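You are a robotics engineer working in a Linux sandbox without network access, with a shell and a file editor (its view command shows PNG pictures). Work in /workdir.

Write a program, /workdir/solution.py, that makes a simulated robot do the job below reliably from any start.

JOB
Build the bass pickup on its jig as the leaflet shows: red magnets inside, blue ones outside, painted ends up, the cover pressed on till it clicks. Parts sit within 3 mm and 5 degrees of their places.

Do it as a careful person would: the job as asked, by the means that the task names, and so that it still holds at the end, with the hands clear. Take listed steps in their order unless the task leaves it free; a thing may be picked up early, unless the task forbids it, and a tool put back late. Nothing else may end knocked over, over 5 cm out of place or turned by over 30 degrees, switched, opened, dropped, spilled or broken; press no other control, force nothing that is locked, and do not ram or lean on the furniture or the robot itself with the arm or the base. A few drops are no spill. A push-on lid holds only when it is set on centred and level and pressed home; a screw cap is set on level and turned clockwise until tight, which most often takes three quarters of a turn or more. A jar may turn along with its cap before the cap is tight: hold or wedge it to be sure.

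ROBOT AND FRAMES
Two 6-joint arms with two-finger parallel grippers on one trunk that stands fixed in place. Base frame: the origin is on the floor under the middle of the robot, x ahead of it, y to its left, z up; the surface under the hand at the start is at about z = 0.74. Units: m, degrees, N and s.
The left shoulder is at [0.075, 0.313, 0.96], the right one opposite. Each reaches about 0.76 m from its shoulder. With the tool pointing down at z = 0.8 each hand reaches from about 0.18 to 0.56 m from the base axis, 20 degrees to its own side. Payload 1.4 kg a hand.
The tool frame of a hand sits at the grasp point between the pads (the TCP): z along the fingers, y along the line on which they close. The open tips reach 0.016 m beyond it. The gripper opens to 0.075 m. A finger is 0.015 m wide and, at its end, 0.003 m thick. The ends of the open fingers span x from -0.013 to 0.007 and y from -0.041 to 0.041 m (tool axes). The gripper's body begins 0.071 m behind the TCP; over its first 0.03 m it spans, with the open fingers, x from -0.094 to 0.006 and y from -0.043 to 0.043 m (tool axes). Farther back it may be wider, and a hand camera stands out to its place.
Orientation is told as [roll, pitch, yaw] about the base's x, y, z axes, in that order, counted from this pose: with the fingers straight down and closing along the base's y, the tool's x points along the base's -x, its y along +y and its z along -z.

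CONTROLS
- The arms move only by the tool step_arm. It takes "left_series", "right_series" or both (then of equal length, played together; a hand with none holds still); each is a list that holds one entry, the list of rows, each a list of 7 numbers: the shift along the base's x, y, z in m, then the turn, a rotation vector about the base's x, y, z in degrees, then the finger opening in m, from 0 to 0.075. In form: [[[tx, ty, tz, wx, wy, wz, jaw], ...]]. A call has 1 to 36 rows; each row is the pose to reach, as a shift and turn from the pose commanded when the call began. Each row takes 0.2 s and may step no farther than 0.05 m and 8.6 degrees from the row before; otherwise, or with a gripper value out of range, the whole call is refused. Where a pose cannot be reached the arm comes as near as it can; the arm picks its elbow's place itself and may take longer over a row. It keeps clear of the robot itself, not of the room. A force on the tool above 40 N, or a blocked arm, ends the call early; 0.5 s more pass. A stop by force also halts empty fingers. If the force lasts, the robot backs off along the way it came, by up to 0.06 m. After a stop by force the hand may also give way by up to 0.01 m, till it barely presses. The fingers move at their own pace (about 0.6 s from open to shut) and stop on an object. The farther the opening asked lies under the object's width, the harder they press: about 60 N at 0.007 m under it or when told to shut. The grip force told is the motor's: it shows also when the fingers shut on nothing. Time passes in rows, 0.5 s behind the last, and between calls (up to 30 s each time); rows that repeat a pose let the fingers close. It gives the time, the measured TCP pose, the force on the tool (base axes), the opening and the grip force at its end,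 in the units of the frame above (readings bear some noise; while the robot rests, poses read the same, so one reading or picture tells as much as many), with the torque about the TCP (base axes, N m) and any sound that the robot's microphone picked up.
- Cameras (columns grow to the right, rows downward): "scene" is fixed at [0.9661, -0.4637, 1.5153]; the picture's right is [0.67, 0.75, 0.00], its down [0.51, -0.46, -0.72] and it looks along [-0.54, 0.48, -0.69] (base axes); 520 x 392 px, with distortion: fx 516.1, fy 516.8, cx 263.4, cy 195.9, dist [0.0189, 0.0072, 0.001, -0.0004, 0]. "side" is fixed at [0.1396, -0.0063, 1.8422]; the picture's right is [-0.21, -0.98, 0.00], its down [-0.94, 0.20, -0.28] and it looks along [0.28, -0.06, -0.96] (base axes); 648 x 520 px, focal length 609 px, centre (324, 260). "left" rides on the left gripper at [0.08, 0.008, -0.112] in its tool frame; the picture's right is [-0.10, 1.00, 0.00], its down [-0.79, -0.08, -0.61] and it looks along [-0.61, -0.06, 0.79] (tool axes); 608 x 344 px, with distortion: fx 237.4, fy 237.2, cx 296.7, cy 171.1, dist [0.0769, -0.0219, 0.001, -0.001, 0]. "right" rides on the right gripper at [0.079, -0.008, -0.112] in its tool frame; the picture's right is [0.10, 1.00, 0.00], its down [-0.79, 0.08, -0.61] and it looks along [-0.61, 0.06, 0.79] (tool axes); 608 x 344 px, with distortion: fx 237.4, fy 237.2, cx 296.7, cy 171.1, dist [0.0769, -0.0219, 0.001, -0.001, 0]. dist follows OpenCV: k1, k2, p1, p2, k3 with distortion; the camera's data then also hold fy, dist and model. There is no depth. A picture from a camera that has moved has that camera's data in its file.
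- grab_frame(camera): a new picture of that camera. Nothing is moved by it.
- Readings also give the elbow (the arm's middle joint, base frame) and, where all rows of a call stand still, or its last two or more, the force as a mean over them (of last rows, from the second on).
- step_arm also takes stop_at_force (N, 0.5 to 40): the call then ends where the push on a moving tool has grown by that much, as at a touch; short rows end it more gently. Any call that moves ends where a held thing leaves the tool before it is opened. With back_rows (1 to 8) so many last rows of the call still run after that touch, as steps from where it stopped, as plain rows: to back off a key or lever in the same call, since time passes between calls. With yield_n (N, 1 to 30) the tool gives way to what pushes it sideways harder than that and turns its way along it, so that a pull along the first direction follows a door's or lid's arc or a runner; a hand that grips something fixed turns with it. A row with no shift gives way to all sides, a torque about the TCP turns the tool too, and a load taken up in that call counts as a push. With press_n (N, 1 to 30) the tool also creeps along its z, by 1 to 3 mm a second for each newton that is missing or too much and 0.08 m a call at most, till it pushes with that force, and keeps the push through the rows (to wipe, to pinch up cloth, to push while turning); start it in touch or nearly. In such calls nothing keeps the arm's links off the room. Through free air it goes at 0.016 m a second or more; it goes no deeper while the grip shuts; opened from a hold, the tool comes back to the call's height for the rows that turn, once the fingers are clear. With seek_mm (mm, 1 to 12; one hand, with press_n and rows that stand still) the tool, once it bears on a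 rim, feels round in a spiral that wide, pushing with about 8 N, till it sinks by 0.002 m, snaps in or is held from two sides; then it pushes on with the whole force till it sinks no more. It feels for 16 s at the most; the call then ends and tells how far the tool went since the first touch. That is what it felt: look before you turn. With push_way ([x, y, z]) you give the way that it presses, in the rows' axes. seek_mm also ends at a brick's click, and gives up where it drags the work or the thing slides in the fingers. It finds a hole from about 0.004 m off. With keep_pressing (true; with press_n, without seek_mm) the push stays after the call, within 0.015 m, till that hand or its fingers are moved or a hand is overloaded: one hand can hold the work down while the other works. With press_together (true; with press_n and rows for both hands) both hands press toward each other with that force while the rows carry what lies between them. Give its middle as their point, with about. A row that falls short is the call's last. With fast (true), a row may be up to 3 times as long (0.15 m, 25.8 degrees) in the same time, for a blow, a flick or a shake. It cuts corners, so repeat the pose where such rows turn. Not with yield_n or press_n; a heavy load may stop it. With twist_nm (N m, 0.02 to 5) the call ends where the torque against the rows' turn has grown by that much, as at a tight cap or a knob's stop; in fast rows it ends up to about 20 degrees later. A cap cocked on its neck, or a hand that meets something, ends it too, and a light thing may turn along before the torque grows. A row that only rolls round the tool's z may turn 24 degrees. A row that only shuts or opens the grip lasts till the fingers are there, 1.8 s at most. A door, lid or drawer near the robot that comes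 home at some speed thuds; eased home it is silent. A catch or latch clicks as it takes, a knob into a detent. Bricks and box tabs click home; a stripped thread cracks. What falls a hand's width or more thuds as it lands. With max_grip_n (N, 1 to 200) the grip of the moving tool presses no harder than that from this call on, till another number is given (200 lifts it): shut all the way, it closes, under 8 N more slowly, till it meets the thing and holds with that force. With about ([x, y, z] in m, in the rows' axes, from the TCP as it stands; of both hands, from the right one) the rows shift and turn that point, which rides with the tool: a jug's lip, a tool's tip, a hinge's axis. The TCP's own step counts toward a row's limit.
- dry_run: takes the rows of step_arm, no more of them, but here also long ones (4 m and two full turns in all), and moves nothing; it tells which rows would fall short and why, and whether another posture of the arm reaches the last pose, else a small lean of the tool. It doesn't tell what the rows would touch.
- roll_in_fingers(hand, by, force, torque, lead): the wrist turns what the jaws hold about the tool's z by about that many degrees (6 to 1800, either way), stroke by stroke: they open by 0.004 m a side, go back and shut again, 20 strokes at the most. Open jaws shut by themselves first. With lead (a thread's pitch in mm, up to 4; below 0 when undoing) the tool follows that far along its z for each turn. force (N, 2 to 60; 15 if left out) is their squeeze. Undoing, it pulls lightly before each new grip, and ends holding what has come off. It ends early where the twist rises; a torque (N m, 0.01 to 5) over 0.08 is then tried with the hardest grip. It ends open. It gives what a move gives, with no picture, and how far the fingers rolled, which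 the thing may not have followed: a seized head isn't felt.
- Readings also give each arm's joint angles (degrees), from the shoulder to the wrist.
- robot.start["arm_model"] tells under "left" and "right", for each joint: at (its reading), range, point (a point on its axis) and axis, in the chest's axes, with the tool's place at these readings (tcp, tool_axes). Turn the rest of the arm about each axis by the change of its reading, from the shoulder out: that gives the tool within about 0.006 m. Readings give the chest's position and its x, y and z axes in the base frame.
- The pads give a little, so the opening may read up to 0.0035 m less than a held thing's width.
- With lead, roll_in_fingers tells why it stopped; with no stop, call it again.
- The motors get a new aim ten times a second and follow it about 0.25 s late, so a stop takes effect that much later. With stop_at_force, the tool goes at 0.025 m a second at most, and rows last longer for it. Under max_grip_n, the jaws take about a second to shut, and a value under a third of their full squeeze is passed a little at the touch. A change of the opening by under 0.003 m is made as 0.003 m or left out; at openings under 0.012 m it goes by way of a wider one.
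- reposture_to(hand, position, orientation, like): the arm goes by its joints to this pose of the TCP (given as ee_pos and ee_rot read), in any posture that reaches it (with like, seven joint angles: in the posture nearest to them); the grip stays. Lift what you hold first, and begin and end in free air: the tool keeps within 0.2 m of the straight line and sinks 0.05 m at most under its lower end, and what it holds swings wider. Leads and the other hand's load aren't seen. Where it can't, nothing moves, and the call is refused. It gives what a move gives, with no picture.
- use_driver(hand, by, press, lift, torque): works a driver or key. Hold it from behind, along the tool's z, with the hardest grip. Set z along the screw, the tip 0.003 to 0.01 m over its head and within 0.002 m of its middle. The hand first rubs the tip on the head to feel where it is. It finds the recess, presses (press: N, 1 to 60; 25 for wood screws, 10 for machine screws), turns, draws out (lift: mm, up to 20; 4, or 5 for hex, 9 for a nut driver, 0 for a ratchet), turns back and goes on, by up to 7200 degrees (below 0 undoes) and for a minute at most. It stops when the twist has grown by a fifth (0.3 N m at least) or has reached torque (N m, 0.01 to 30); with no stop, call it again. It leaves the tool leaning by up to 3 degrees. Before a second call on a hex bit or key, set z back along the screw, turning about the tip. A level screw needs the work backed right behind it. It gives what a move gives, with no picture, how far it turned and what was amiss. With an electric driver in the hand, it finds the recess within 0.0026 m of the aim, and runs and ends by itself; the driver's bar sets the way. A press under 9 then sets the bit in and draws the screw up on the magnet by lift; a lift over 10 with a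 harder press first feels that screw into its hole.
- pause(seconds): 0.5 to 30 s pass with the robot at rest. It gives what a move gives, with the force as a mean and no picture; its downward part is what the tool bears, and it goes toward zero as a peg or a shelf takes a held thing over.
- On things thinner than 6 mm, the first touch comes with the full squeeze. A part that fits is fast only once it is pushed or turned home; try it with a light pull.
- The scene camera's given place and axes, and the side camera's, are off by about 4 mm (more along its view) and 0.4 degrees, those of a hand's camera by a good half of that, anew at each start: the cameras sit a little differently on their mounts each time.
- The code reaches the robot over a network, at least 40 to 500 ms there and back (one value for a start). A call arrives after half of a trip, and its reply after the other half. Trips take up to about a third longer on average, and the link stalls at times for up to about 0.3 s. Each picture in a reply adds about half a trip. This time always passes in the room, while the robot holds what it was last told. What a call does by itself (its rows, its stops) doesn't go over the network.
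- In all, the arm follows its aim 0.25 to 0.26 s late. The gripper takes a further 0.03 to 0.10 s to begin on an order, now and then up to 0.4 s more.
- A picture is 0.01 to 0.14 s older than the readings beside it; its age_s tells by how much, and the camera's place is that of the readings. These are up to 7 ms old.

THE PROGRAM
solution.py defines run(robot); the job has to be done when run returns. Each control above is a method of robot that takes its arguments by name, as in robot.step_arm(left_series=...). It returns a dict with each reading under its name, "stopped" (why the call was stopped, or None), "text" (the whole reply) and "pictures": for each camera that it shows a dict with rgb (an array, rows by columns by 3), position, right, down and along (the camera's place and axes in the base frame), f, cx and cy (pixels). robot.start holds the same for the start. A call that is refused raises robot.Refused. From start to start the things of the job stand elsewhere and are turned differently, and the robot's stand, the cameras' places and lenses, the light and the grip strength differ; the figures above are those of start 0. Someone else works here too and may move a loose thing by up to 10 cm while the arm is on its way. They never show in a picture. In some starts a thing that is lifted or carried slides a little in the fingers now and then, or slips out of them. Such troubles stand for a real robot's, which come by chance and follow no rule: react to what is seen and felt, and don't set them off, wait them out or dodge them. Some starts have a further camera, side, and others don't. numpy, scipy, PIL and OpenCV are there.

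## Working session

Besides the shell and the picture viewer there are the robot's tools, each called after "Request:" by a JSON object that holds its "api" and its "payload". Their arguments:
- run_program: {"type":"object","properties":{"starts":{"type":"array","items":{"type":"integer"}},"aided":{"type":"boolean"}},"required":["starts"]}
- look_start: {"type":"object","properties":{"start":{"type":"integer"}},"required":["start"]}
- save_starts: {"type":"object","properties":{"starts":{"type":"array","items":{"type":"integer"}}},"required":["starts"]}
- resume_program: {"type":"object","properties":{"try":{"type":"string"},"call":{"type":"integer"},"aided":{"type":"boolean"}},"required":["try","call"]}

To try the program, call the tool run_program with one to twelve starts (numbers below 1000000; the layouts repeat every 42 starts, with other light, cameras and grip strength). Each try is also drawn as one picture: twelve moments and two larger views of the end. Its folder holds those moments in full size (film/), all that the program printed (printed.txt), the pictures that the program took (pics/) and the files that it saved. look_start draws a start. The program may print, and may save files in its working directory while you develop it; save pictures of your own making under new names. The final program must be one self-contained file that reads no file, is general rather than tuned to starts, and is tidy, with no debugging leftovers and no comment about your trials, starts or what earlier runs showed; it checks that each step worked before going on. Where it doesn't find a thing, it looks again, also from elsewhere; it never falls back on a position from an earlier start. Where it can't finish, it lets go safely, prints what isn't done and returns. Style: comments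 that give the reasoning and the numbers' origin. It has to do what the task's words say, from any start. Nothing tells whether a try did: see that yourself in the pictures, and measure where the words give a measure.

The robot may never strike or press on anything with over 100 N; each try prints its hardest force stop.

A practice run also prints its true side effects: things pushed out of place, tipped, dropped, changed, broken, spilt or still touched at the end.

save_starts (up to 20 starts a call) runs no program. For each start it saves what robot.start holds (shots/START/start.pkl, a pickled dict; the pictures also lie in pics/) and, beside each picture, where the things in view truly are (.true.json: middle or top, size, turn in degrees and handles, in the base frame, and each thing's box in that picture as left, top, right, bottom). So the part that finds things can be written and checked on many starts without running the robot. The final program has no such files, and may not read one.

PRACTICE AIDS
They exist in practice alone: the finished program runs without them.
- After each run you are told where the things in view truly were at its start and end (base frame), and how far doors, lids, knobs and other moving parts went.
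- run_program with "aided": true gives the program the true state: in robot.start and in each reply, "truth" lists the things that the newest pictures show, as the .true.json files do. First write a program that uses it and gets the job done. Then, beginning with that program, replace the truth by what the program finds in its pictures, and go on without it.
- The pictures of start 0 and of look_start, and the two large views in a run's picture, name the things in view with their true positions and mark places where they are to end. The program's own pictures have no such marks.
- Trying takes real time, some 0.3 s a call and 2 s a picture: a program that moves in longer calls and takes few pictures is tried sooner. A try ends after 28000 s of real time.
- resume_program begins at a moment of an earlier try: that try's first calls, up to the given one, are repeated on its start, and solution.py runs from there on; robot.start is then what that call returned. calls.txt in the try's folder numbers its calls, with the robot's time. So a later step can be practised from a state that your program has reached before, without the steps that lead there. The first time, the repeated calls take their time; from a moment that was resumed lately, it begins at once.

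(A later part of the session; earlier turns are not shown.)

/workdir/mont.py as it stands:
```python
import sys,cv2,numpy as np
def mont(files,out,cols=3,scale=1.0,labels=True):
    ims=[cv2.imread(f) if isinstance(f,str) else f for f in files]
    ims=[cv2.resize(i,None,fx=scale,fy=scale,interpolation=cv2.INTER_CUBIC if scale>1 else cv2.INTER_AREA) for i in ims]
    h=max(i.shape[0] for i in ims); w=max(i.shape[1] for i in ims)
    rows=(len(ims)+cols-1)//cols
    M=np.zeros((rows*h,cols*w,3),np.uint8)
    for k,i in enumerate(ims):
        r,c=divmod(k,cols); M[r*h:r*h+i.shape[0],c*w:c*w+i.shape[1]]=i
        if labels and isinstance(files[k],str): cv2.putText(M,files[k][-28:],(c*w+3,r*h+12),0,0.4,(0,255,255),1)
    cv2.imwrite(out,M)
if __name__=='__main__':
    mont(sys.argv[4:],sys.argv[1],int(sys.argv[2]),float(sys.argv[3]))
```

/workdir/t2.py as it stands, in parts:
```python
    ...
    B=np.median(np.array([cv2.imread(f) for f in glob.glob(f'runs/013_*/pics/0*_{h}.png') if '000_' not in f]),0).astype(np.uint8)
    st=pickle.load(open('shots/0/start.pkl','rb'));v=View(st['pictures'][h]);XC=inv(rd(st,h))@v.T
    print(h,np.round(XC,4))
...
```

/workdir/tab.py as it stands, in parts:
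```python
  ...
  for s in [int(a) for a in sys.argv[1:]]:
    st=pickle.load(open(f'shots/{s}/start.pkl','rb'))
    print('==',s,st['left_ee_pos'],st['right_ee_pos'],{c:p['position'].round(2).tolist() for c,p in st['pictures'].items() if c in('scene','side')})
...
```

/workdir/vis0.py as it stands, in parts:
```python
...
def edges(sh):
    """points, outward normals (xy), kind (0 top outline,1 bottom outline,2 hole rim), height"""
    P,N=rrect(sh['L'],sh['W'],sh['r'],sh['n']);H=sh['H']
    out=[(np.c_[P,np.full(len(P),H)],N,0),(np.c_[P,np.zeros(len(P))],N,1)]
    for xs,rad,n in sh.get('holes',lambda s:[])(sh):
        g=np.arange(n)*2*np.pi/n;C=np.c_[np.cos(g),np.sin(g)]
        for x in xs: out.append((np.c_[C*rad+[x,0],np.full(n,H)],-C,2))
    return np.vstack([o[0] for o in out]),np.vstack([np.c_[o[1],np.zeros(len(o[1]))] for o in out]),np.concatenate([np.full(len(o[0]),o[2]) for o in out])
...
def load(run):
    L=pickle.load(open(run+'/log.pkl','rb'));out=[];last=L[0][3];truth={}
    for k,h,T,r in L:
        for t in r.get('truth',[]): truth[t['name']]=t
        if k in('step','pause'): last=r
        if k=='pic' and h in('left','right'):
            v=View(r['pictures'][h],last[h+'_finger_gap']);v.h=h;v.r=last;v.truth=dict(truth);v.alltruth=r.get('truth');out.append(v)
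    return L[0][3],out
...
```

View /workdir/v/a.png

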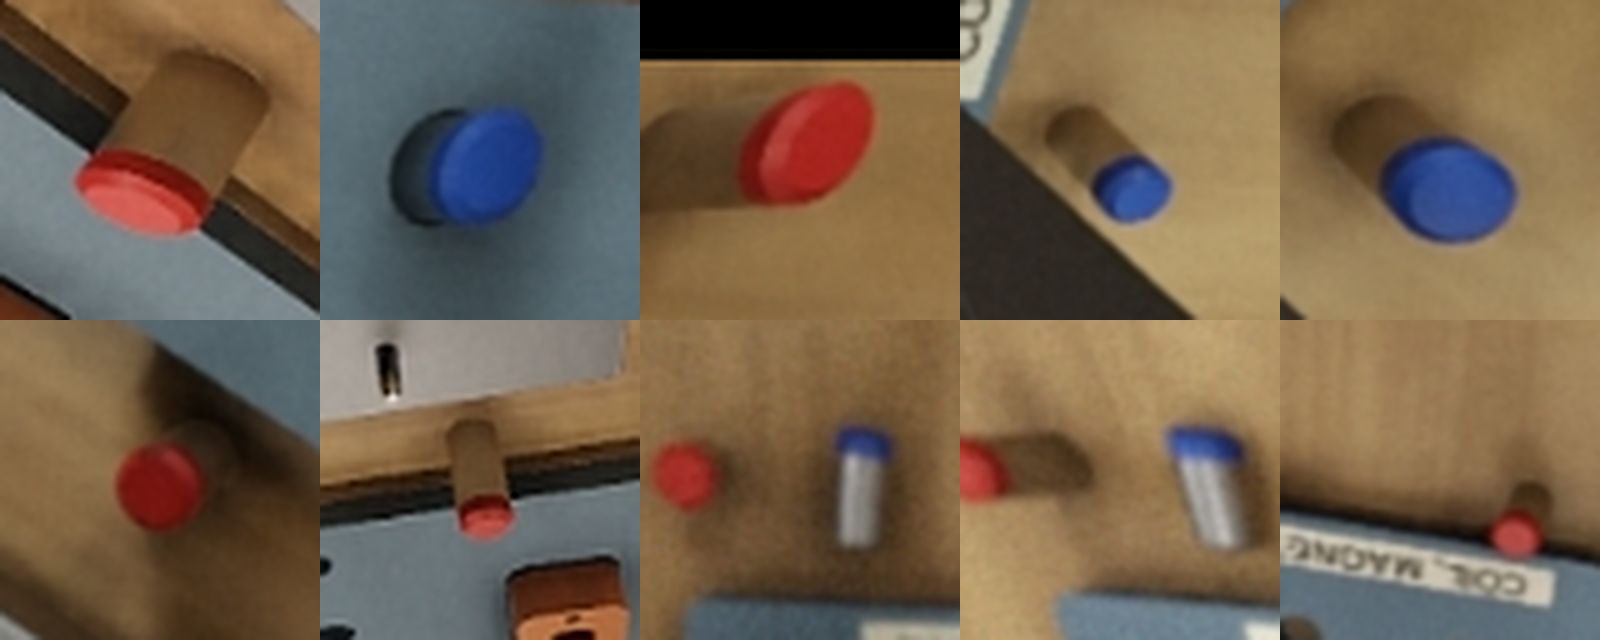

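```bash
mkdir -p /workdir/src && cd /workdir/src && cat > 1_base.py <<'E'
"""Builds the bass pickup on its jig: baseplate, coil, magnets, top plate, cover.

The holes leave about 0.3 mm of play and their lead-ins catch about 1 mm, while the arms'
readings are off by degrees and their joints stick and slip. So every part is measured by its
edges in a hand camera, and a held part is steered onto its seat as both are seen in one picture.

Lengths are in mm and angles in radians; they are converted only where the robot is called.
Poses are 4x4 matrices. A "twist" is a small move (shift, turn) in the moved thing's own axes.
"""
import cv2
import numpy as np
from scipy.ndimage import gaussian_filter1d
from scipy.spatial.transform import Rotation

DEG = np.pi / 180
TABLE = 740.0                       # height of the table top, from the task
UP = np.array([0.0, 0.0, 1.0])
inv = np.linalg.inv
norm = np.linalg.norm


class Trouble(Exception):
    """A step did not work out; the message says what was noticed."""


# ---------------------------------------------------------------- geometry

def rigid(shift=(0, 0, 0), turn=(0, 0, 0)):
    """Pose(s) from shift(s) and rotation vector(s)."""
    shift, turn = np.broadcast_arrays(np.asarray(shift, float), np.asarray(turn, float))
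    poses = np.tile(np.eye(4), shift.shape[:-1] + (1, 1))
    poses[..., :3, :3] = Rotation.from_rotvec(turn.reshape(-1, 3).copy()).as_matrix().reshape(shift.shape + (3,))
    poses[..., :3, 3] = shift
    return poses


def from_twist(twist):
    return rigid(twist[..., :3], twist[..., 3:])


def turn_of(pose):
    matrix = pose[..., :3, :3]
    return Rotation.from_matrix(matrix.reshape(-1, 3, 3).copy()).as_rotvec().reshape(matrix.shape[:-1])


def to_twist(pose):
    return np.concatenate([pose[..., :3, 3], turn_of(pose)], -1)


def apply(pose, points):
    """The points (n x 3) moved by one pose or by each of many."""
    return np.asarray(points, float) @ np.swapaxes(pose[..., :3, :3], -1, -2) + pose[..., None, :3, 3]


def point(pose, local):
    return pose[..., :3, :3] @ np.asarray(local, float) + pose[..., :3, 3]


def flat(x, y, z, yaw=0.0):
    return rigid((x, y, z), (0, 0, yaw))


def yaw_of(pose):
    return np.arctan2(pose[1, 0], pose[0, 0])


def tilt_of(pose):
    return np.arccos(np.clip(pose[..., 2, 2], -1, 1))


def lifted(pose, height):
    return rigid((0, 0, height)) @ pose


def spread(*sigmas):
    """Covariance of a twist from three deviations in mm and three in degrees."""
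    return np.diag(np.square(np.array(sigmas) * [1, 1, 1, DEG, DEG, DEG]))


FINGERS_DOWN = np.diag([-1.0, 1.0, -1.0, 1.0])      # the tool's axes at zero roll, pitch and yaw


def tool_pose(position, yaw=0.0, lean=0.0):
    """Fingers down, then leant about their closing line (above 0 the camera rises)."""
    return rigid(position, (0, 0, yaw)) @ rigid(turn=(0, lean, 0)) @ FINGERS_DOWN


# ---------------------------------------------------------------- what things look like

class Shape:
    """A rigid thing as points on its edges. The origin is the middle of its underside, x runs
    along it and z is up. Each point has the edge's direction and the normals of the two faces
    that meet there, which tell from where the edge is seen."""

    def __init__(self, size, colour):
        self.size, self.colour = np.array(size, float), colour
        self.holes, self.posts = [], []
        self.edges = np.zeros((0, 17))

    def add_edge(self, points, along, face_a, face_b, crease=True, depth=0.0):
        """crease: shows also where both faces are in sight. depth: height of the wall under
        (or, below 0, over) the edge, whose other rim blurs into it when seen from above."""
        columns = [np.broadcast_to(c, points.shape) for c in (points, along, face_a, face_b, -depth * UP)]
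        extra = np.tile([float(crease), float(depth < 0)], (len(points), 1))
        self.edges = np.vstack([self.edges, np.hstack(columns + [extra])])

    def corners(self, margin=0.0):
        half = self.size[:2] / 2 + margin
        return np.array([(a * half[0], b * half[1], z) for a in (-1, 1) for b in (-1, 1) for z in (0, self.size[2])])


def ring(count):
    angles = (np.arange(count) + 0.5) * 2 * np.pi / count
    return np.c_[np.cos(angles), np.sin(angles), np.zeros(count)]


def slab(size, corner, colour, holes=(), posts=(), shaded=True):
    """A plate with round corners and holes (x, radius) on its middle line. posts: boxes
    (x, y, length, width, height) on its top. shaded: its walls look unlike its top."""
    shape = Shape(size, colour)
    shape.holes, shape.posts = holes, posts
    length, width, height = size
    pitch = length / 36
    inner = np.array([length / 2 - corner, width / 2 - corner, 0])
    normals = [ring(12)] if corner > 1 else []
    points = [np.sign(n) * inner + n * corner for n in normals]
    for axis in (0, 1):
        count = max(int(2 * inner[1 - axis] / pitch), 7)
        run = np.outer((np.arange(count) + 0.5) / count * 2 - 1, np.eye(3)[1 - axis] * inner[1 - axis])
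        for outward in (np.eye(3)[axis], -np.eye(3)[axis]):
            points.append(run + outward * size[axis] / 2)
            normals.append(np.tile(outward, (count, 1)))
    rims = [(np.vstack(points), np.vstack(normals), True)]
    for x, radius in holes:
        outward = ring(14 if radius > 4 else 6)
        rims.append((outward * radius + (x, 0, 0), -outward, not shaded))
    for points, normals, foot_shows in rims:
        along = np.cross(UP, normals)
        shape.add_edge(points + height * UP, along, UP, normals, shaded, height * shaded * foot_shows)
        if foot_shows:
            shape.add_edge(points, along, -UP, normals, False, -height * shaded)
    return shape


def rod(length, colour):
    """A magnet: 12 mm thick, its painted end 3.2 mm long with a 1.2 mm chamfer. The bare steel
    mirrors its surroundings, so only the paint gives edges to trust."""
    shape = Shape((12, 12, length), colour)
    out = ring(36)
    along, slope = np.cross(UP, out), (out + UP) / np.sqrt(2)
    shape.add_edge(out * 4.8 + length * UP, along, UP, slope, False)
    shape.add_edge(out * 6 + (length - 1.2) * UP, along, slope, out, False)
    shape.add_edge(out * 6 + (length - 3.2) * UP, along, out, out)
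    for side in (out, np.roll(out, 1, 0)):
        shape.add_edge(out * 6 + (length - 2.2) * UP, UP, out, np.roll(out, 1, 0) if side is out else np.roll(out, -1, 0), False)
    return shape


# Sizes are as measured on the parts; the leaflet gives the order and the colours.
BORES = (-29.25, -9.75, 9.75, 29.25)
JIG = slab((159.3, 88.6, 15), 0, "grey", posts=[(x, 0, 4, 4, 12) for x in (-58, 58)])
BASEPLATE = slab((130.2, 42.2, 4), 5.4, "brass", [(x, 2.25) for x in (-58, 58)], [(x, 0, 3.5, 3.5, 11) for x in (-42, 42)])
COIL = slab((94.6, 29.25, 14), 7.6, "copper", [(x, 6.15) for x in BORES] + [(x, 1.95) for x in (-42, 42)])
TOP_PLATE = slab((96, 30, 4), 6.35, "black", [(x, 6.5) for x in BORES], shaded=False)
COVER = slab((103, 37.1, 21), 5.3, "cream", [(x, 6.75) for x in BORES])
BLUE_MAGNET, RED_MAGNET = rod(23, "blue"), rod(26, "red")
PLATE_BOARD = slab((200, 146.6, 10), 6.3, "slate", posts=[(0, 0, 0, 0, 0)])
MAGNET_BOARD = slab((170, 135, 12), 6.7, "slate")

# Colours as logarithms relative to the table's wood, which takes out each camera's cast and
# gain: the ranges of red/green, blue/green and green, and how soft the ranges' ends are.
COLOURS = {
    "wood": ((-0.08, 0.12), (-0.2, 0.13), (-1.0, 0.5), 0.04),
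    "grey": ((-0.27, -0.08), (0.2, 0.55), (-0.9, 0.6), 0.04),
    "slate": ((-0.6, -0.28), (0.35, 0.75), (-1.0, 0.3), 0.04),
    "brass": ((-0.2, 0.0), (-0.9, -0.1), (-0.5, 0.7), 0.04),
    "copper": ((0.15, 0.7), (-0.6, 0.25), (-0.8, 0.5), 0.04),
    "cream": ((-0.22, -0.08), (0.1, 0.35), (0.1, 0.8), 0.04),
    "black": ((-0.35, 0.1), (0.0, 0.7), (-3.0, -0.8), 0.06),
    "red": ((0.6, 3.0), (0.0, 1.2), (-3.0, 0.0), 0.08),
    "blue": ((-2.0, -0.3), (0.85, 2.5), (-2.5, 0.0), 0.08),
}

# One finger in the tool's axes, measured from pictures of it, as cross-sections from the tip
# back: z, x of its back edge, x of its front (camera) edge, thickness.
FINGER = np.array([(16, -9, 4, 3), (5, -15, 4.5, 4.6), (-10, -26, 5, 8), (-23, -40, 6, 13.3),
                   (-38, -60, 7, 19.5), (-50, -95, 8, 23.5), (-66, -95, 8, 25)], float)
FINGERTIP = np.array([-2.5, 0.0, 16.0])     # middle of the line on which the fingers end


def finger_section(z, gap, side):
    """The corners of a finger's cross-section: inner back, inner front, outer front, outer back."""
    back, front, thick = (np.interp(-z, -FINGER[:, 0], column) for column in FINGER.T[1:])
    inner, outer = side * gap / 2, side * (gap / 2 + thick)
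    return np.array([(back, inner, z), (front, inner, z), (front, outer, z), (back, outer, z)])


def finger_shape(gap):
    """The outline of the open fingers' ends as their own camera sees it."""
    shape = Shape((0, 0, 0), None)
    facing = np.array([1.0, 0, 0])
    for side in (-1, 1):
        for corner, start in ((0, 6), (2, 14)):
            line = np.array([finger_section(z, gap, side)[corner] for z in np.linspace(start, -30, 16)])
            shape.add_edge(line, np.gradient(line, axis=0), facing, -facing)
        end = finger_section(16, gap, side)
        shape.add_edge(np.tile(end[1:3].mean(0), (3, 1)), (0, 1, 0), facing, -facing)
    return shape
E
cat > 2_view.py <<'E'


# ---------------------------------------------------------------- pictures

PLAN_STEP = 2.0                     # mm per cell in top views of the table
PLAN_X = np.arange(220.0, 800.0, PLAN_STEP)
PLAN_Y = np.arange(-640.0, 640.0, PLAN_STEP)
PLAN = np.stack(np.meshgrid(PLAN_X, PLAN_Y, indexing="ij"), -1)


def sample(image, pixels, smooth=cv2.INTER_LINEAR, border=cv2.BORDER_CONSTANT):
    """The image's values at pixels (... x n x 2)."""
    grid = np.clip(pixels, -99, 9999).astype(np.float32).reshape(-1, pixels.shape[-2], 2)
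    return cv2.remap(image, grid, None, smooth, borderMode=border).reshape(pixels.shape[:-1] + image.shape[2:])


class Fit:
    """Where a shape lies in a camera: pose, what the edges tell of its twist (an inverse
    covariance), the share of its edges and of its colour that were found, and the share in sight."""

    def __init__(self, pose, information=np.zeros((6, 6)), edges=0.0, colour=0.0, seen=0.0):
        self.pose, self.information = pose, information
        self.edges, self.colour, self.seen = edges, colour, seen

    @property
    def good(self):
        return self.edges > 0.55 and self.colour > 0.25 and self.seen > 0.2

    @property
    def merit(self):
        return (self.edges + 0.3 * self.colour) * min(self.seen + 0.5, 1)


class View:
    """One picture of a hand camera. pose is the camera's best known place in the room."""

    def __init__(self, picture, camera_in_tool, gap, wood=None):
        self.image = np.asarray(picture["rgb"], np.float32)
        self.focal = np.array([picture["f"], picture.get("fy", picture["f"])])
        self.centre = np.array([picture["cx"], picture["cy"]])
        self.distortion = np.array(picture.get("dist", np.zeros(5)), float)
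        self.pose = None
        self.clear = self._not_gripper(inv(camera_in_tool), gap)
        self.tones, self.wood = self._tones(wood)
        self._likeness = {}
        blurred = cv2.GaussianBlur(self.image, (0, 0), 1.3)
        across, down = (cv2.Sobel(blurred, -1, a, 1 - a) / 8 for a in (1, 0))
        self.slopes = np.dstack([(a * b).sum(2) * self.clear for a, b in ((across, across), (across, down), (down, down))])

    def project(self, points):
        """Pixels of points given in the camera's axes."""
        depth = np.maximum(points[..., 2], 1.0)
        x, y = points[..., 0] / depth, points[..., 1] / depth
        square = np.minimum(x * x + y * y, 3.0)         # the lens model folds back outside the picture
        k1, k2, p1, p2, k3 = self.distortion
        radial = 1 + square * (k1 + square * (k2 + square * k3))
        return np.stack([x * radial + 2 * p1 * x * y + p2 * (square + 2 * x * x),
                         y * radial + 2 * p2 * x * y + p1 * (square + 2 * y * y)], -1) * self.focal + self.centre

    def pixels(self, points):
        """Pixels of points given in the room."""
        return self.project((np.asarray(points) - self.pose[:3, 3]) @ self.pose[:3, :3])

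    def ground(self, pixel, height):
        """The point in the room at that height which the pixel shows."""
        ray = np.array([0.0, 0.0, 100.0])
        for _ in range(12):
            ray[:2] += 0.85 * ray[2] * (pixel - self.project(ray)) / self.focal
        ray = self.pose[:3, :3] @ ray
        return self.pose[:3, 3] + ray * (height - self.pose[2, 3]) / min(ray[2], -1e-3)

    def _not_gripper(self, tool_in_camera, gap):
        solids = [np.array([(x, y, z) for x in (-95, 9) for y in (-57, 57) for z in (-61, -75)])]
        for side in (-1, 1):
            sections = [finger_section(z, gap, side) for z in FINGER[:, 0]]
            solids += [np.vstack(pair) for pair in zip(sections, sections[1:])]
        mask = np.ones(self.image.shape[:2], np.uint8)
        for solid in solids:
            outline = self.project(apply(tool_in_camera, solid)).round().astype(np.int32)
            cv2.fillConvexPoly(mask, cv2.convexHull(outline), 0)
        return cv2.erode(mask, np.ones((5, 5)), borderValue=0).astype(np.float32)

    def _tones(self, wood):
        """Each pixel's colour relative to the wood. The wood's hue is taken from a picture that
        is mostly table and then handed on; its brightness follows the camera's exposure."""
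        red, green, blue = np.log(cv2.GaussianBlur(self.image, (0, 0), 0.7) + 4).transpose(2, 0, 1)
        tones = np.dstack([red - green, blue - green, green])
        open_tones = tones[self.clear > 0]
        if wood is None:
            wood = np.median(open_tones[open_tones[:, 0] - open_tones[:, 1] > 0.25], 0)
        wooden = open_tones[(np.abs(open_tones - wood) < (0.07, 0.12, 0.7)).all(1)]
        if len(wooden) > 5000:
            wood = np.r_[wood[:2], np.percentile(wooden[:, 2], 65)]
        return (tones - wood).astype(np.float32), wood

    def likeness(self, colour):
        """How well each pixel matches a colour, from 0 to 1."""
        if colour not in self._likeness:
            *ranges, soft = COLOURS[colour]
            low, high = np.array(ranges, np.float32).T
            inside = np.minimum(self.tones - low, high - self.tones) / np.float32([soft, soft, 0.1])
            self._likeness[colour] = np.clip(0.5 + 0.5 * inside.min(2), 0, 1) * self.clear
        return self._likeness[colour]

    def shows(self, points, blockers=()):
        """Which points (camera axes) are in the picture and behind neither the gripper nor one
        of the blockers (shape, pose in the camera), each taken as a box."""
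        shown = (sample(self.clear, self.project(points)) > 0.99) & (points[:, 2] > 30)
        shown &= (points[:, :2] ** 2).sum(1) < 2.9 * points[:, 2] ** 2
        for shape, pose in blockers:
            back = inv(pose)
            rays = points @ back[:3, :3].T + 1e-9
            low, high = shape.corners(1.5)[[0, -1]] + [0.5 * UP, -0.7 * UP]
            a, b = (low - back[:3, 3]) / rays, (high - back[:3, 3]) / rays
            enter, leave = np.minimum(a, b).max(1), np.maximum(a, b).min(1)
            shown &= ~((enter < leave) & (enter < 1) & (leave > 0))
        return shown

    def outline(self, shape, pose, blockers=()):
        """The shape's edge points in sight: in its own axes, their pixels, the edge's normal in
        the picture, their weights, and the share they make of all that face the camera."""
        local, along, face_a, face_b, wall = np.split(shape.edges[:, :15], 5, 1)
        crease, foot = shape.edges[:, 15:].T > 0
        to_eye = inv(pose)[:3, 3] - local
        sees_a, sees_b = (face_a * to_eye).sum(1) > 0, (face_b * to_eye).sum(1) > 0
        pixels = self.project(apply(pose, local))
        run = self.project(apply(pose, local + 0.1 * along)) - pixels
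        normals = run[:, ::-1] * (1, -1) / (norm(run, axis=1, keepdims=True) + 1e-9)
        # Rims less than 3.5 pixels apart blur into one edge, somewhere between the two.
        apart = np.abs(((self.project(apply(pose, local + wall)) - pixels) * normals).sum(1)) * sees_b
        merged = (apart < 3.5) & (apart > 0)
        weights = np.where(merged, 1 / (1 + (apart / 0.8) ** 2), np.where(foot, 0.3, 1.0))
        local = local + 0.5 * wall * merged[:, None]
        facing = ((sees_a != sees_b) | (sees_a & crease)) & ~(merged & foot)
        points = apply(pose, local)
        keep = facing & self.shows(points, blockers)
        return local[keep], self.project(points[keep]), normals[keep], weights[keep], keep.sum() / max(facing.sum(), 1)

    def edge_offsets(self, pixels, normals, reach):
        """How far along each normal the likeliest edge lies, and its steepness (levels per pixel)."""
        offsets = np.arange(-reach - 3, reach + 3.01, 0.5)
        sideways = np.array([-1.0, 0.0, 1.0])[:, None, None] * (normals[:, ::-1] * (1, -1))
        lines = (pixels + sideways)[:, :, None] + offsets[:, None] * normals[:, None]
        profiles = sample(self.image, lines, cv2.INTER_CUBIC, cv2.BORDER_REPLICATE).mean(0)
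        steep = 2 * norm(gaussian_filter1d(profiles, 1.4, axis=1, order=1), axis=2)[:, 5:-5]
        offsets = offsets[6:-6]
        before, here, after = steep[:, :-2], steep[:, 1:-1], steep[:, 2:]
        peaks = here * ((here >= before) & (here > after))
        best = np.arange(len(pixels)), (peaks * np.exp(-0.5 * (offsets / reach) ** 2)).argmax(1)
        bend = np.minimum(before[best] - 2 * here[best] + after[best], -1e-6)
        return offsets[best[1]] + np.clip(0.25 * (before[best] - after[best]) / bend, -0.25, 0.25), peaks[best]

    def face_points(self, shape, pose, blockers):
        """Points in sight on the shape's top face, clear of its holes."""
        length, width, height = shape.size
        inset = min(3.0, width / 3.5)
        grid = np.meshgrid(np.linspace(inset - length / 2, length / 2 - inset, 12), np.linspace(inset - width / 2, width / 2 - inset, 4))
        points = np.c_[grid[0].ravel(), grid[1].ravel(), np.full(48, height)]
        for x, radius in shape.holes:
            points = points[np.hypot(points[:, 0] - x, points[:, 1]) > radius + 1.5]
        return points[self.shows(apply(pose, points), blockers)]

    def search(self, shape, pose, covariance, blockers):
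        """The pose, within the covariance, that best fits blurred edges and the top's colour.
        Found by drawing many poses and narrowing in on the best of them."""
        random = np.random.default_rng(0)
        mean, scatter, stiffness = np.zeros(6), 1.5 * covariance, inv(covariance)
        for count in (900, 500, 400, 300, 250, 200, 200, 150, 150, 150):
            middle = pose @ from_twist(mean)
            local, _, normals, _, _ = self.outline(shape, middle, blockers)
            if len(local) < 8:
                break
            local, (across, down) = local[::1 + len(local) // 110], normals[::1 + len(local) // 110].T
            twists = mean + random.standard_normal((count, 6)) @ np.linalg.cholesky(scatter).T
            poses = pose @ from_twist(twists)
            slopes = sample(self.slopes, self.project(apply(poses, local)))
            steep = np.sqrt(np.abs(slopes[..., 0] * across ** 2 + 2 * slopes[..., 1] * across * down + slopes[..., 2] * down ** 2))
            scores = (steep / (steep + 8)).mean(1) - 0.004 * ((twists @ stiffness) * twists).sum(1)
            face = self.face_points(shape, middle, blockers) if shape.colour else []
            if len(face):
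                scores += 0.2 * sample(self.likeness(shape.colour), self.project(apply(poses, face))).mean(1)
            best = twists[np.argsort(-scores)[:20]]
            mean, scatter = best.mean(0), 0.75 * np.cov(best.T) + 0.25 * scatter
        return pose @ from_twist(mean)

    def polish(self, shape, start, expected, covariance, blockers):
        """Robust least squares on the edges from the start pose, held toward the expected one."""
        pose, stiffness, nudges = start, inv(covariance), np.eye(6) * [0.01, 0.01, 0.01, 1e-4, 1e-4, 1e-4]
        for reach in (3.0, 2.0, 1.5, 1.5):
            local, pixels, normals, weights, seen = self.outline(shape, pose, blockers)
            if len(local) < 8:
                return Fit(expected)
            offsets, steep = self.edge_offsets(pixels, normals, reach)
            moved = self.project(apply(pose @ from_twist(nudges), local)) - pixels
            slopes = (moved * normals).sum(2).T / np.diag(nudges)
            # Neighbouring points share their errors, so all together count as 30 of 0.25 pixel.
            trust = weights * np.clip((steep - 3) / 9, 0, 1) * min(1, 30 / len(local)) / 0.25 ** 2
            prior, change = to_twist(inv(expected) @ pose), np.zeros(6)
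            for width in reach * np.array([0.6, 0.4, 0.3, 0.25, 0.25]):
                robust = trust / (1 + ((offsets - slopes @ change) / width) ** 2)
                information = slopes.T @ (slopes * robust[:, None])
                change = np.linalg.solve(information + stiffness, slopes.T @ (robust * offsets) - stiffness @ prior)
            pose = pose @ from_twist(change)
        found = (np.abs(offsets - slopes @ change) < 0.5 + 0.3 / np.sqrt(weights)) & (steep > 4)
        face = self.face_points(shape, pose, blockers) if shape.colour else []
        colour = sample(self.likeness(shape.colour), self.project(apply(pose, face))).mean() if len(face) else 0.5
        return Fit(pose, information, np.average(found, weights=np.sqrt(weights)), colour, seen)

    def fit(self, shape, expected, covariance, blockers=()):
        """Measures a shape that is expected at a pose (camera axes) with that covariance."""
        near = self.polish(shape, expected, expected, covariance, blockers)
        if near.seen == 0 or near.edges > 0.9:
            return near
        far = self.polish(shape, self.search(shape, expected, covariance, blockers), expected, covariance, blockers)
        return far if far.merit > near.merit else near

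    def spots(self, colour):
        """The middles of lone patches of a colour that have about the size of a magnet's end."""
        likeness = self.likeness(colour)
        count, labels, boxes, middles = cv2.connectedComponentsWithStats((likeness > 0.5).astype(np.uint8))
        spots = []
        for label in range(1, count):
            if boxes[label, 4] < 6:
                continue
            rows, columns = np.nonzero(labels == label)
            middle = self.ground(middles[label], TABLE + 18)
            sight = self.pose[:3, 3] - middle
            across = np.cross(sight, self.pose[:3, 1]) / norm(np.cross(sight, self.pose[:3, 1]))
            axes = self.pixels(middle + [across, np.cross(sight, across) / norm(sight)]) - middles[label]
            extent = 4 * np.sqrt(np.linalg.eigvalsh(np.cov((np.c_[columns, rows] @ inv(axes)).T)).clip(0))
            if 8 < extent[1] < 18 and extent[0] > 2.5:
                spots.append(middles[label])
        return np.array(spots).reshape(-1, 2)


def top_view(views, colour, height):
    """A map of the table at a height: +1 where the views show the colour, -1 where they show
    another one and 0 where none of them sees."""
    total, count = np.zeros(PLAN.shape[:2], np.float32), np.zeros(PLAN.shape[:2], np.float32)
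    for view in views:
        pixels = view.pixels(np.dstack([PLAN, np.full(PLAN.shape[:2], height)]))
        seen = sample(view.clear, pixels)
        total += 2 * sample(view.likeness(colour), pixels) - seen
        count += seen
    return total / np.maximum(count, 1)


def patches(views, size, colour, height, count):
    """The level poses at which a rectangle of that size best covers the colour, with something
    else all round it, best first. height is that of the rectangle and of the poses."""
    plan = top_view(views, colour, height)
    radius = int((np.hypot(*size[:2]) / 2 + 14) / PLAN_STEP)
    x, y = np.mgrid[-radius:radius + 1, -radius:radius + 1] * PLAN_STEP
    yaws, scores = np.arange(-90, 90, 7.5) * DEG, []
    for yaw in yaws:
        outside = np.maximum(np.abs(x * np.cos(yaw) + y * np.sin(yaw)) - size[0] / 2,
                             np.abs(y * np.cos(yaw) - x * np.sin(yaw)) - size[1] / 2)
        body, rim = (outside < -1) & (outside > -25), (outside > 2) & (outside < 12)
        scores.append(cv2.filter2D(plan, -1, (body / body.sum() - rim / rim.sum()) / 2, borderType=cv2.BORDER_CONSTANT))
    best, turn, found = np.max(scores, 0), np.argmax(scores, 0), []
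    while len(found) < count and best.max() > 0.2:
        cell = np.unravel_index(best.argmax(), best.shape)
        found.append(flat(*PLAN[cell], height, yaws[turn[cell]]))
        best[norm(PLAN - PLAN[cell], axis=2) < 0.8 * size[1]] = 0
    return found
E
cat > 3_arm.py <<'E'


# ---------------------------------------------------------------- the arms

JOINTS = [0, 1, 3, 4, 5, 6]         # of the seven readings the third is no joint

# How far each joint trails its aim while it slides (friction over stiffness), as measured.
# The values are adapted as the arm moves.
LAG = np.array([0.42, 1.35, 0.5, 0.7, 0.72, 0.62]) * DEG

# The readings' errors: fixed offsets of the joints (the task names 2 to 6 degrees in all), a part
# that changes with posture and load, and where the arm's foot stands in the frame of the jig.
OFFSET_SIGMA = np.r_[np.full(6, 2 * DEG), np.full(6, 0.3 * DEG), 8, 8, 2, 0.7 * DEG, 0.7 * DEG, 2 * DEG]


class Arm:
    """One arm: its kinematics, a filter that learns from pictures how far the readings are off,
    and moves that allow for the joints' friction."""

    def __init__(self, robot, name):
        self.robot, self.name, self.side = robot, name, 1 if name == "left" else -1
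        start = robot.start
        model, chest = start["arm_model"][name], np.eye(4)
        chest[:3, :3], chest[:3, 3] = np.transpose(start["chest axes"]), 1000 * np.array(start["chest position"])
        self.zero, self.limits = (np.array(model[key])[JOINTS] * DEG for key in ("at", "range"))
        self.points = apply(chest, 1000 * np.array(model["point"])[JOINTS])
        self.axes = np.array(model["axis"])[JOINTS] @ chest[:3, :3].T
        self.axes /= norm(self.axes, axis=1, keepdims=True)
        self.generators = np.zeros((6, 4, 4))
        self.generators[:, :3, :3] = np.cross(np.eye(3), self.axes[:, None])
        self.generators[:, :3, 3] = np.cross(self.points, self.axes)
        self.rest = chest @ rigid(1000 * np.array(model["tcp"]), turn_of(np.transpose(model["tool_axes"])))

        self.offsets, self.doubt = np.zeros(18), np.diag(OFFSET_SIGMA ** 2)
        self.lag = np.array([-LAG, LAG])            # aim less reading, sliding backward and forward
        self.take_reading(start)
        self.aim, self.command, self.last_seen = self.q.copy(), self.read_pose, self.q.copy()
        self.opening, self.wood = self.gap, None
        self.told_mount = self.mount = inv(self.read_pose) @ self.camera_reading(start["pictures"][name])

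    # -- kinematics

    def forward(self, q):
        """The tool's pose at joint angles q (... x 6), and each joint's axis and a point on it."""
        pose, axes, points = np.eye(4), [], []
        angles = (q - self.zero)[..., None, None]
        for j, generator in enumerate(self.generators):
            angle = angles[..., j, :, :]
            pose = pose @ (np.eye(4) + np.sin(angle) * generator + (1 - np.cos(angle)) * (generator @ generator))
            axes.append(pose[..., :3, :3] @ self.axes[j])
            points.append(point(pose, self.points[j]))
        return pose @ self.rest, np.stack(axes, -2), np.stack(points, -2)

    def inverse(self, poses, q=None):
        """Joint angles for the pose(s), regardless of limits, and how far they miss (mm).
        Without a first guess it starts from a bent arm that points at the pose."""
        if q is None:
            reach = poses[..., :2, 3] - self.points[0, :2]
            swing = -np.arctan2(reach[..., 1], reach[..., 0])
            roll = swing - np.arctan2(poses[..., 0, 1], poses[..., 1, 1]) * -1
            q = np.stack(np.broadcast_arrays(swing, 50 * DEG, 75 * DEG, 55 * DEG, 90 * DEG, roll), -1)
        for _ in range(25):
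            pose, axes, points = self.forward(q)
            error = np.concatenate([(poses - pose)[..., :3, 3], 200 * turn_of(poses @ np.swapaxes(pose * [1, 1, 1, 0], -1, -2))], -1)
            if np.abs(error).max() < 0.01:
                break
            rates = np.concatenate([np.cross(axes, pose[..., None, :3, 3] - points), 200 * axes], -1)
            change = np.linalg.solve(rates @ np.swapaxes(rates, -1, -2) + 20 * np.eye(6), rates @ error[..., None])[..., 0]
            q = q + change * np.minimum(1, 0.4 / (np.abs(change).max(-1, keepdims=True) + 1e-9))
        return (q + np.pi) % (2 * np.pi) - np.pi, norm(error, axis=-1)

    def foot(self):
        return rigid(self.points[0]) @ from_twist(self.offsets[12:]) @ rigid(-self.points[0])

    def pose(self, q=None):
        """Where the tool truly is when the joints read q."""
        return self.foot() @ self.forward((self.q if q is None else q) + self.offsets[:6] + self.offsets[6:12])[0]

    def joints(self, poses, near=None):
        """The readings at which the tool is truly at the pose(s), and the room left to the
        nearest limit in degrees (below 0: out of reach). The elbow is straight at 14 degrees;
        within 12 degrees of that it no longer governs the reach, so that counts as its limit."""
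        shift = self.offsets[:6] + self.offsets[6:12]
        q, miss = self.inverse(inv(self.foot()) @ poses, None if near is None else near + shift)
        q = q - shift
        room = np.minimum(q - self.limits[:, 0], self.limits[:, 1] - q).min(-1)
        room = np.minimum(room, (q[..., 2] + min(shift[2], 0) - 26 * DEG) / 2)
        return q, np.where(miss < 0.5, room / DEG, -99.0)

    # -- readings and pictures

    def take_reading(self, reply):
        self.reply, key = reply, self.name + "_"
        turn = Rotation.from_euler("xyz", reply[key + "ee_rot"], degrees=True).as_rotvec()
        self.read_pose = rigid(1000 * np.array(reply[key + "ee_pos"]), turn) @ FINGERS_DOWN
        self.q = self.inverse(self.read_pose, np.array(reply[key + "joint angles"])[JOINTS] * DEG)[0]
        self.gap = 1000 * reply[key + "finger_gap"]

    @staticmethod
    def camera_reading(picture):
        axes = np.transpose([picture["right"], picture["down"], picture["along"]])
        return rigid(1000 * np.array(picture["position"]), turn_of(axes))

    def look(self):
        """Takes a picture. The posture's share of the offsets fades as the joints move on."""
        picture = self.robot.grab_frame(camera=self.name)["pictures"][self.name]
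        self.q = self.inverse(self.camera_reading(picture) @ inv(self.told_mount), self.q)[0]
        kept = np.ones(18)
        kept[6:12] = np.exp(-0.02 - np.abs(self.q - self.last_seen).max() / (40 * DEG))
        self.offsets, self.last_seen = self.offsets * kept, self.q.copy()
        self.doubt = self.doubt * np.outer(kept, kept) + np.diag(OFFSET_SIGMA ** 2 * (1 - kept ** 2))
        view = View(picture, self.mount, self.gap, self.wood)
        view.pose, self.wood = self.pose() @ self.mount, view.wood
        return view

    def find_fingers(self, view):
        """The camera sits a few mm off its told place; the fingers in its picture tell by how much."""
        view.clear = np.ones_like(view.clear)
        fit = view.fit(finger_shape(self.gap), inv(self.mount), spread(2, 2, 2, 0.1, 0.1, 0.1))
        if fit.edges > 0.6:
            self.mount = inv(fit.pose)
        return fit.edges > 0.6

    def sensitivity(self, target):
        """The twist by which a thing at the target pose seems to move per unit of each offset."""
        _, axes, points = self.forward(self.q + self.offsets[:6] + self.offsets[6:12])
        axes, points = axes @ self.foot()[:3, :3].T, apply(self.foot(), points)
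        axes, points = np.vstack([axes, axes, np.zeros((3, 3)), np.eye(3)]), np.vstack([points, points, np.tile(self.points[0], (6, 1))])
        shifts = np.cross(axes, target[:3, 3] - points)
        shifts[12:15] = np.eye(3)
        return -np.hstack([shifts @ target[:3, :3], axes @ target[:3, :3]]).T

    def measure(self, view, shape, expected, looseness, blockers, learn=True):
        """Measures a thing in this arm's newest view. What differs from the expected pose is
        shared out between the arm's offsets and the thing, by how sure each is (a Kalman step).
        Returns the fit and the thing's pose in the room, or None for it if it wasn't found."""
        rates = self.sensitivity(expected)
        covariance = rates @ self.doubt @ rates.T + looseness
        back = inv(view.pose)
        fit = view.fit(shape, back @ expected, covariance, [(other, back @ pose) for other, pose in blockers])
        surprise = to_twist(inv(back @ expected) @ fit.pose)
        weighed = np.linalg.solve(covariance, surprise)
        if not fit.good or surprise @ weighed > 60:
            return fit, None
        if learn:
            gain = self.doubt @ rates.T
            self.offsets = self.offsets + gain @ weighed
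            self.doubt = self.doubt - gain @ fit.information @ inv(covariance @ fit.information + np.eye(6)) @ gain.T
            view.pose = self.pose() @ self.mount
        return fit, view.pose @ fit.pose
E
cd /workdir && cat > t3.py <<'E'
import sys,pickle,glob,time
exec(open('src/1_base.py').read()+open('src/2_view.py').read()+open('src/3_arm.py').read())
from mont import mont
np.set_printoptions(precision=2,suppress=True,linewidth=170)
class R: pass
out=[]
for h in('left','right'):
  M=[];RES=[]
  for s in range(42):
    r=R();r.start=pickle.load(open(f'shots/{s}/start.pkl','rb'));a=Arm(r,h)
    v=View(r.start['pictures'][h],a.mount,a.gap);v.clear=np.ones_like(v.clear);sh=finger_shape(a.gap)
    f=v.fit(sh,inv(a.mount),spread(2,2,2,.1,.1,.1));d=(inv(f.pose)-a.mount)[:3,3];M.append(np.r_[d,f.edges])
    l,p,n,w,_=v.outline(sh,f.pose);o,st=v.edge_offsets(p,n,2);RES.append(o)
  M=np.array(M);print(h,M.mean(0),M.std(0),M[:,3].min());print(np.median(RES,0),np.std(RES,0))
q=a.joints(tool_pose([450,-100,800],np.radians(60),-.3));print(np.degrees(q[0]),q[1])
E
python3 t3.py
```

```text
left [-1.37  0.13  0.52  0.57] [2.13 1.43 2.06 0.06] 0.4
[-0.11  0.1   0.17  0.17  0.12  0.13  0.07 -0.09 -0.56 -1.04 -1.43 -1.87 -1.94  0.39 -0.04 -0.25 -0.41 -0.37 -0.31 -0.3   0.01  0.38  0.7   1.01  1.28  1.78  0.21 -0.16
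  0.03 -0.63 -0.15  0.31  0.09  0.09  0.09 -0.01 -0.16 -0.24 -0.18 -0.06  0.02  0.13  0.36  0.73  1.06  1.52  1.93 -0.06 -1.42 -0.45  0.1   0.09  0.1   0.11  0.09 -0.15
 -0.53 -0.89 -1.2  -1.54 -1.42 -0.51 -0.52 -0.41 -0.8   0.21 -0.69  0.14  0.14  0.14] [0.24 0.22 0.21 0.19 0.24 0.2  0.25 0.21 0.24 0.23 0.22 0.48 1.56 1.49 1.01 1.33 0.52 0.56 0.62 0.55 0.56 0.55 0.55 0.73 0.79 1.09 1.44 1.1  1.21 1.37 1.35 1.48 0.67
 0.67 0.67 0.22 0.23 0.2  0.33 0.17 0.18 0.19 0.14 0.18 0.2  0.22 0.67 1.81 0.99 1.19 1.05 0.51 0.61 0.59 0.54 0.53 0.56 0.55 0.53 0.7  1.34 1.49 1.37 1.48 1.3  1.45
 1.41 0.9  0.9  0.9 ]
right [-0.99  0.26 -0.02  0.57] [1.78 1.6  2.17 0.06] 0.35714285714285715
[-0.02  0.12  0.15  0.17  0.05 -0.05 -0.17 -0.4  -0.78 -1.17 -1.58 -1.95 -1.81  0.18  0.24  0.19 -0.1  -0.06 -0.04 -0.05  0.27  0.62  1.    1.35  1.71 -1.52 -1.54 -0.69
 -0.21 -0.23 -0.4  -0.07  0.25  0.25  0.25  0.11 -0.11 -0.16 -0.18 -0.18 -0.11 -0.03  0.13  0.57  1.    1.37  1.77  1.85 -0.52 -0.11 -0.05  0.28  0.22  0.22  0.19 -0.08
 -0.36 -0.67 -0.99 -1.36 -1.87 -1.   -0.23 -0.39 -0.06  0.03 -0.38  0.07  0.07  0.07] [0.36 0.24 0.19 0.29 0.24 0.15 0.16 0.42 0.21 0.22 0.18 0.64 1.59 1.43 1.25 1.07 0.38 0.4  0.39 0.41 0.49 0.42 0.43 0.43 0.53 1.64 1.34 1.22 1.24 1.33 1.25 1.5  0.6
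 0.6  0.6  0.26 0.38 0.3  0.37 0.36 0.31 0.4  0.33 0.47 0.55 0.49 0.47 1.48 0.94 1.18 1.33 0.43 0.6  0.58 0.61 0.5  0.51 0.49 0.62 0.56 0.93 1.27 1.42 1.25 1.33 1.27
 1.14 0.46 0.46 0.46]
[ 26.68  40.35  91.28  33.88  80.65 -32.16] 32.63873738206052
```

```bash
cd /workdir; ls; ls runs; wc -l src/*
```

```text
__pycache__
ba.py
ba1.pkl
ba2.pkl
ba2.py
cal.py
exp_common.py
g.py
kin0.py
mont.py
pics
runs
shots
solution.py
src
start0
t1.py
t2.py
t3.py
tab.py
v
vis0.py
002_start1
005_start0
006_start0
007_start4
008_start15
009_start15
010_start15
011_start15
012_start15
013_start0
013_start1
013_start10
013_start11
013_start2
013_start3
013_start4
013_start5
013_start6
013_start7
013_start8
013_start9
  208 src/1_base.py
  265 src/2_view.py
  150 src/3_arm.py
  623 total
```

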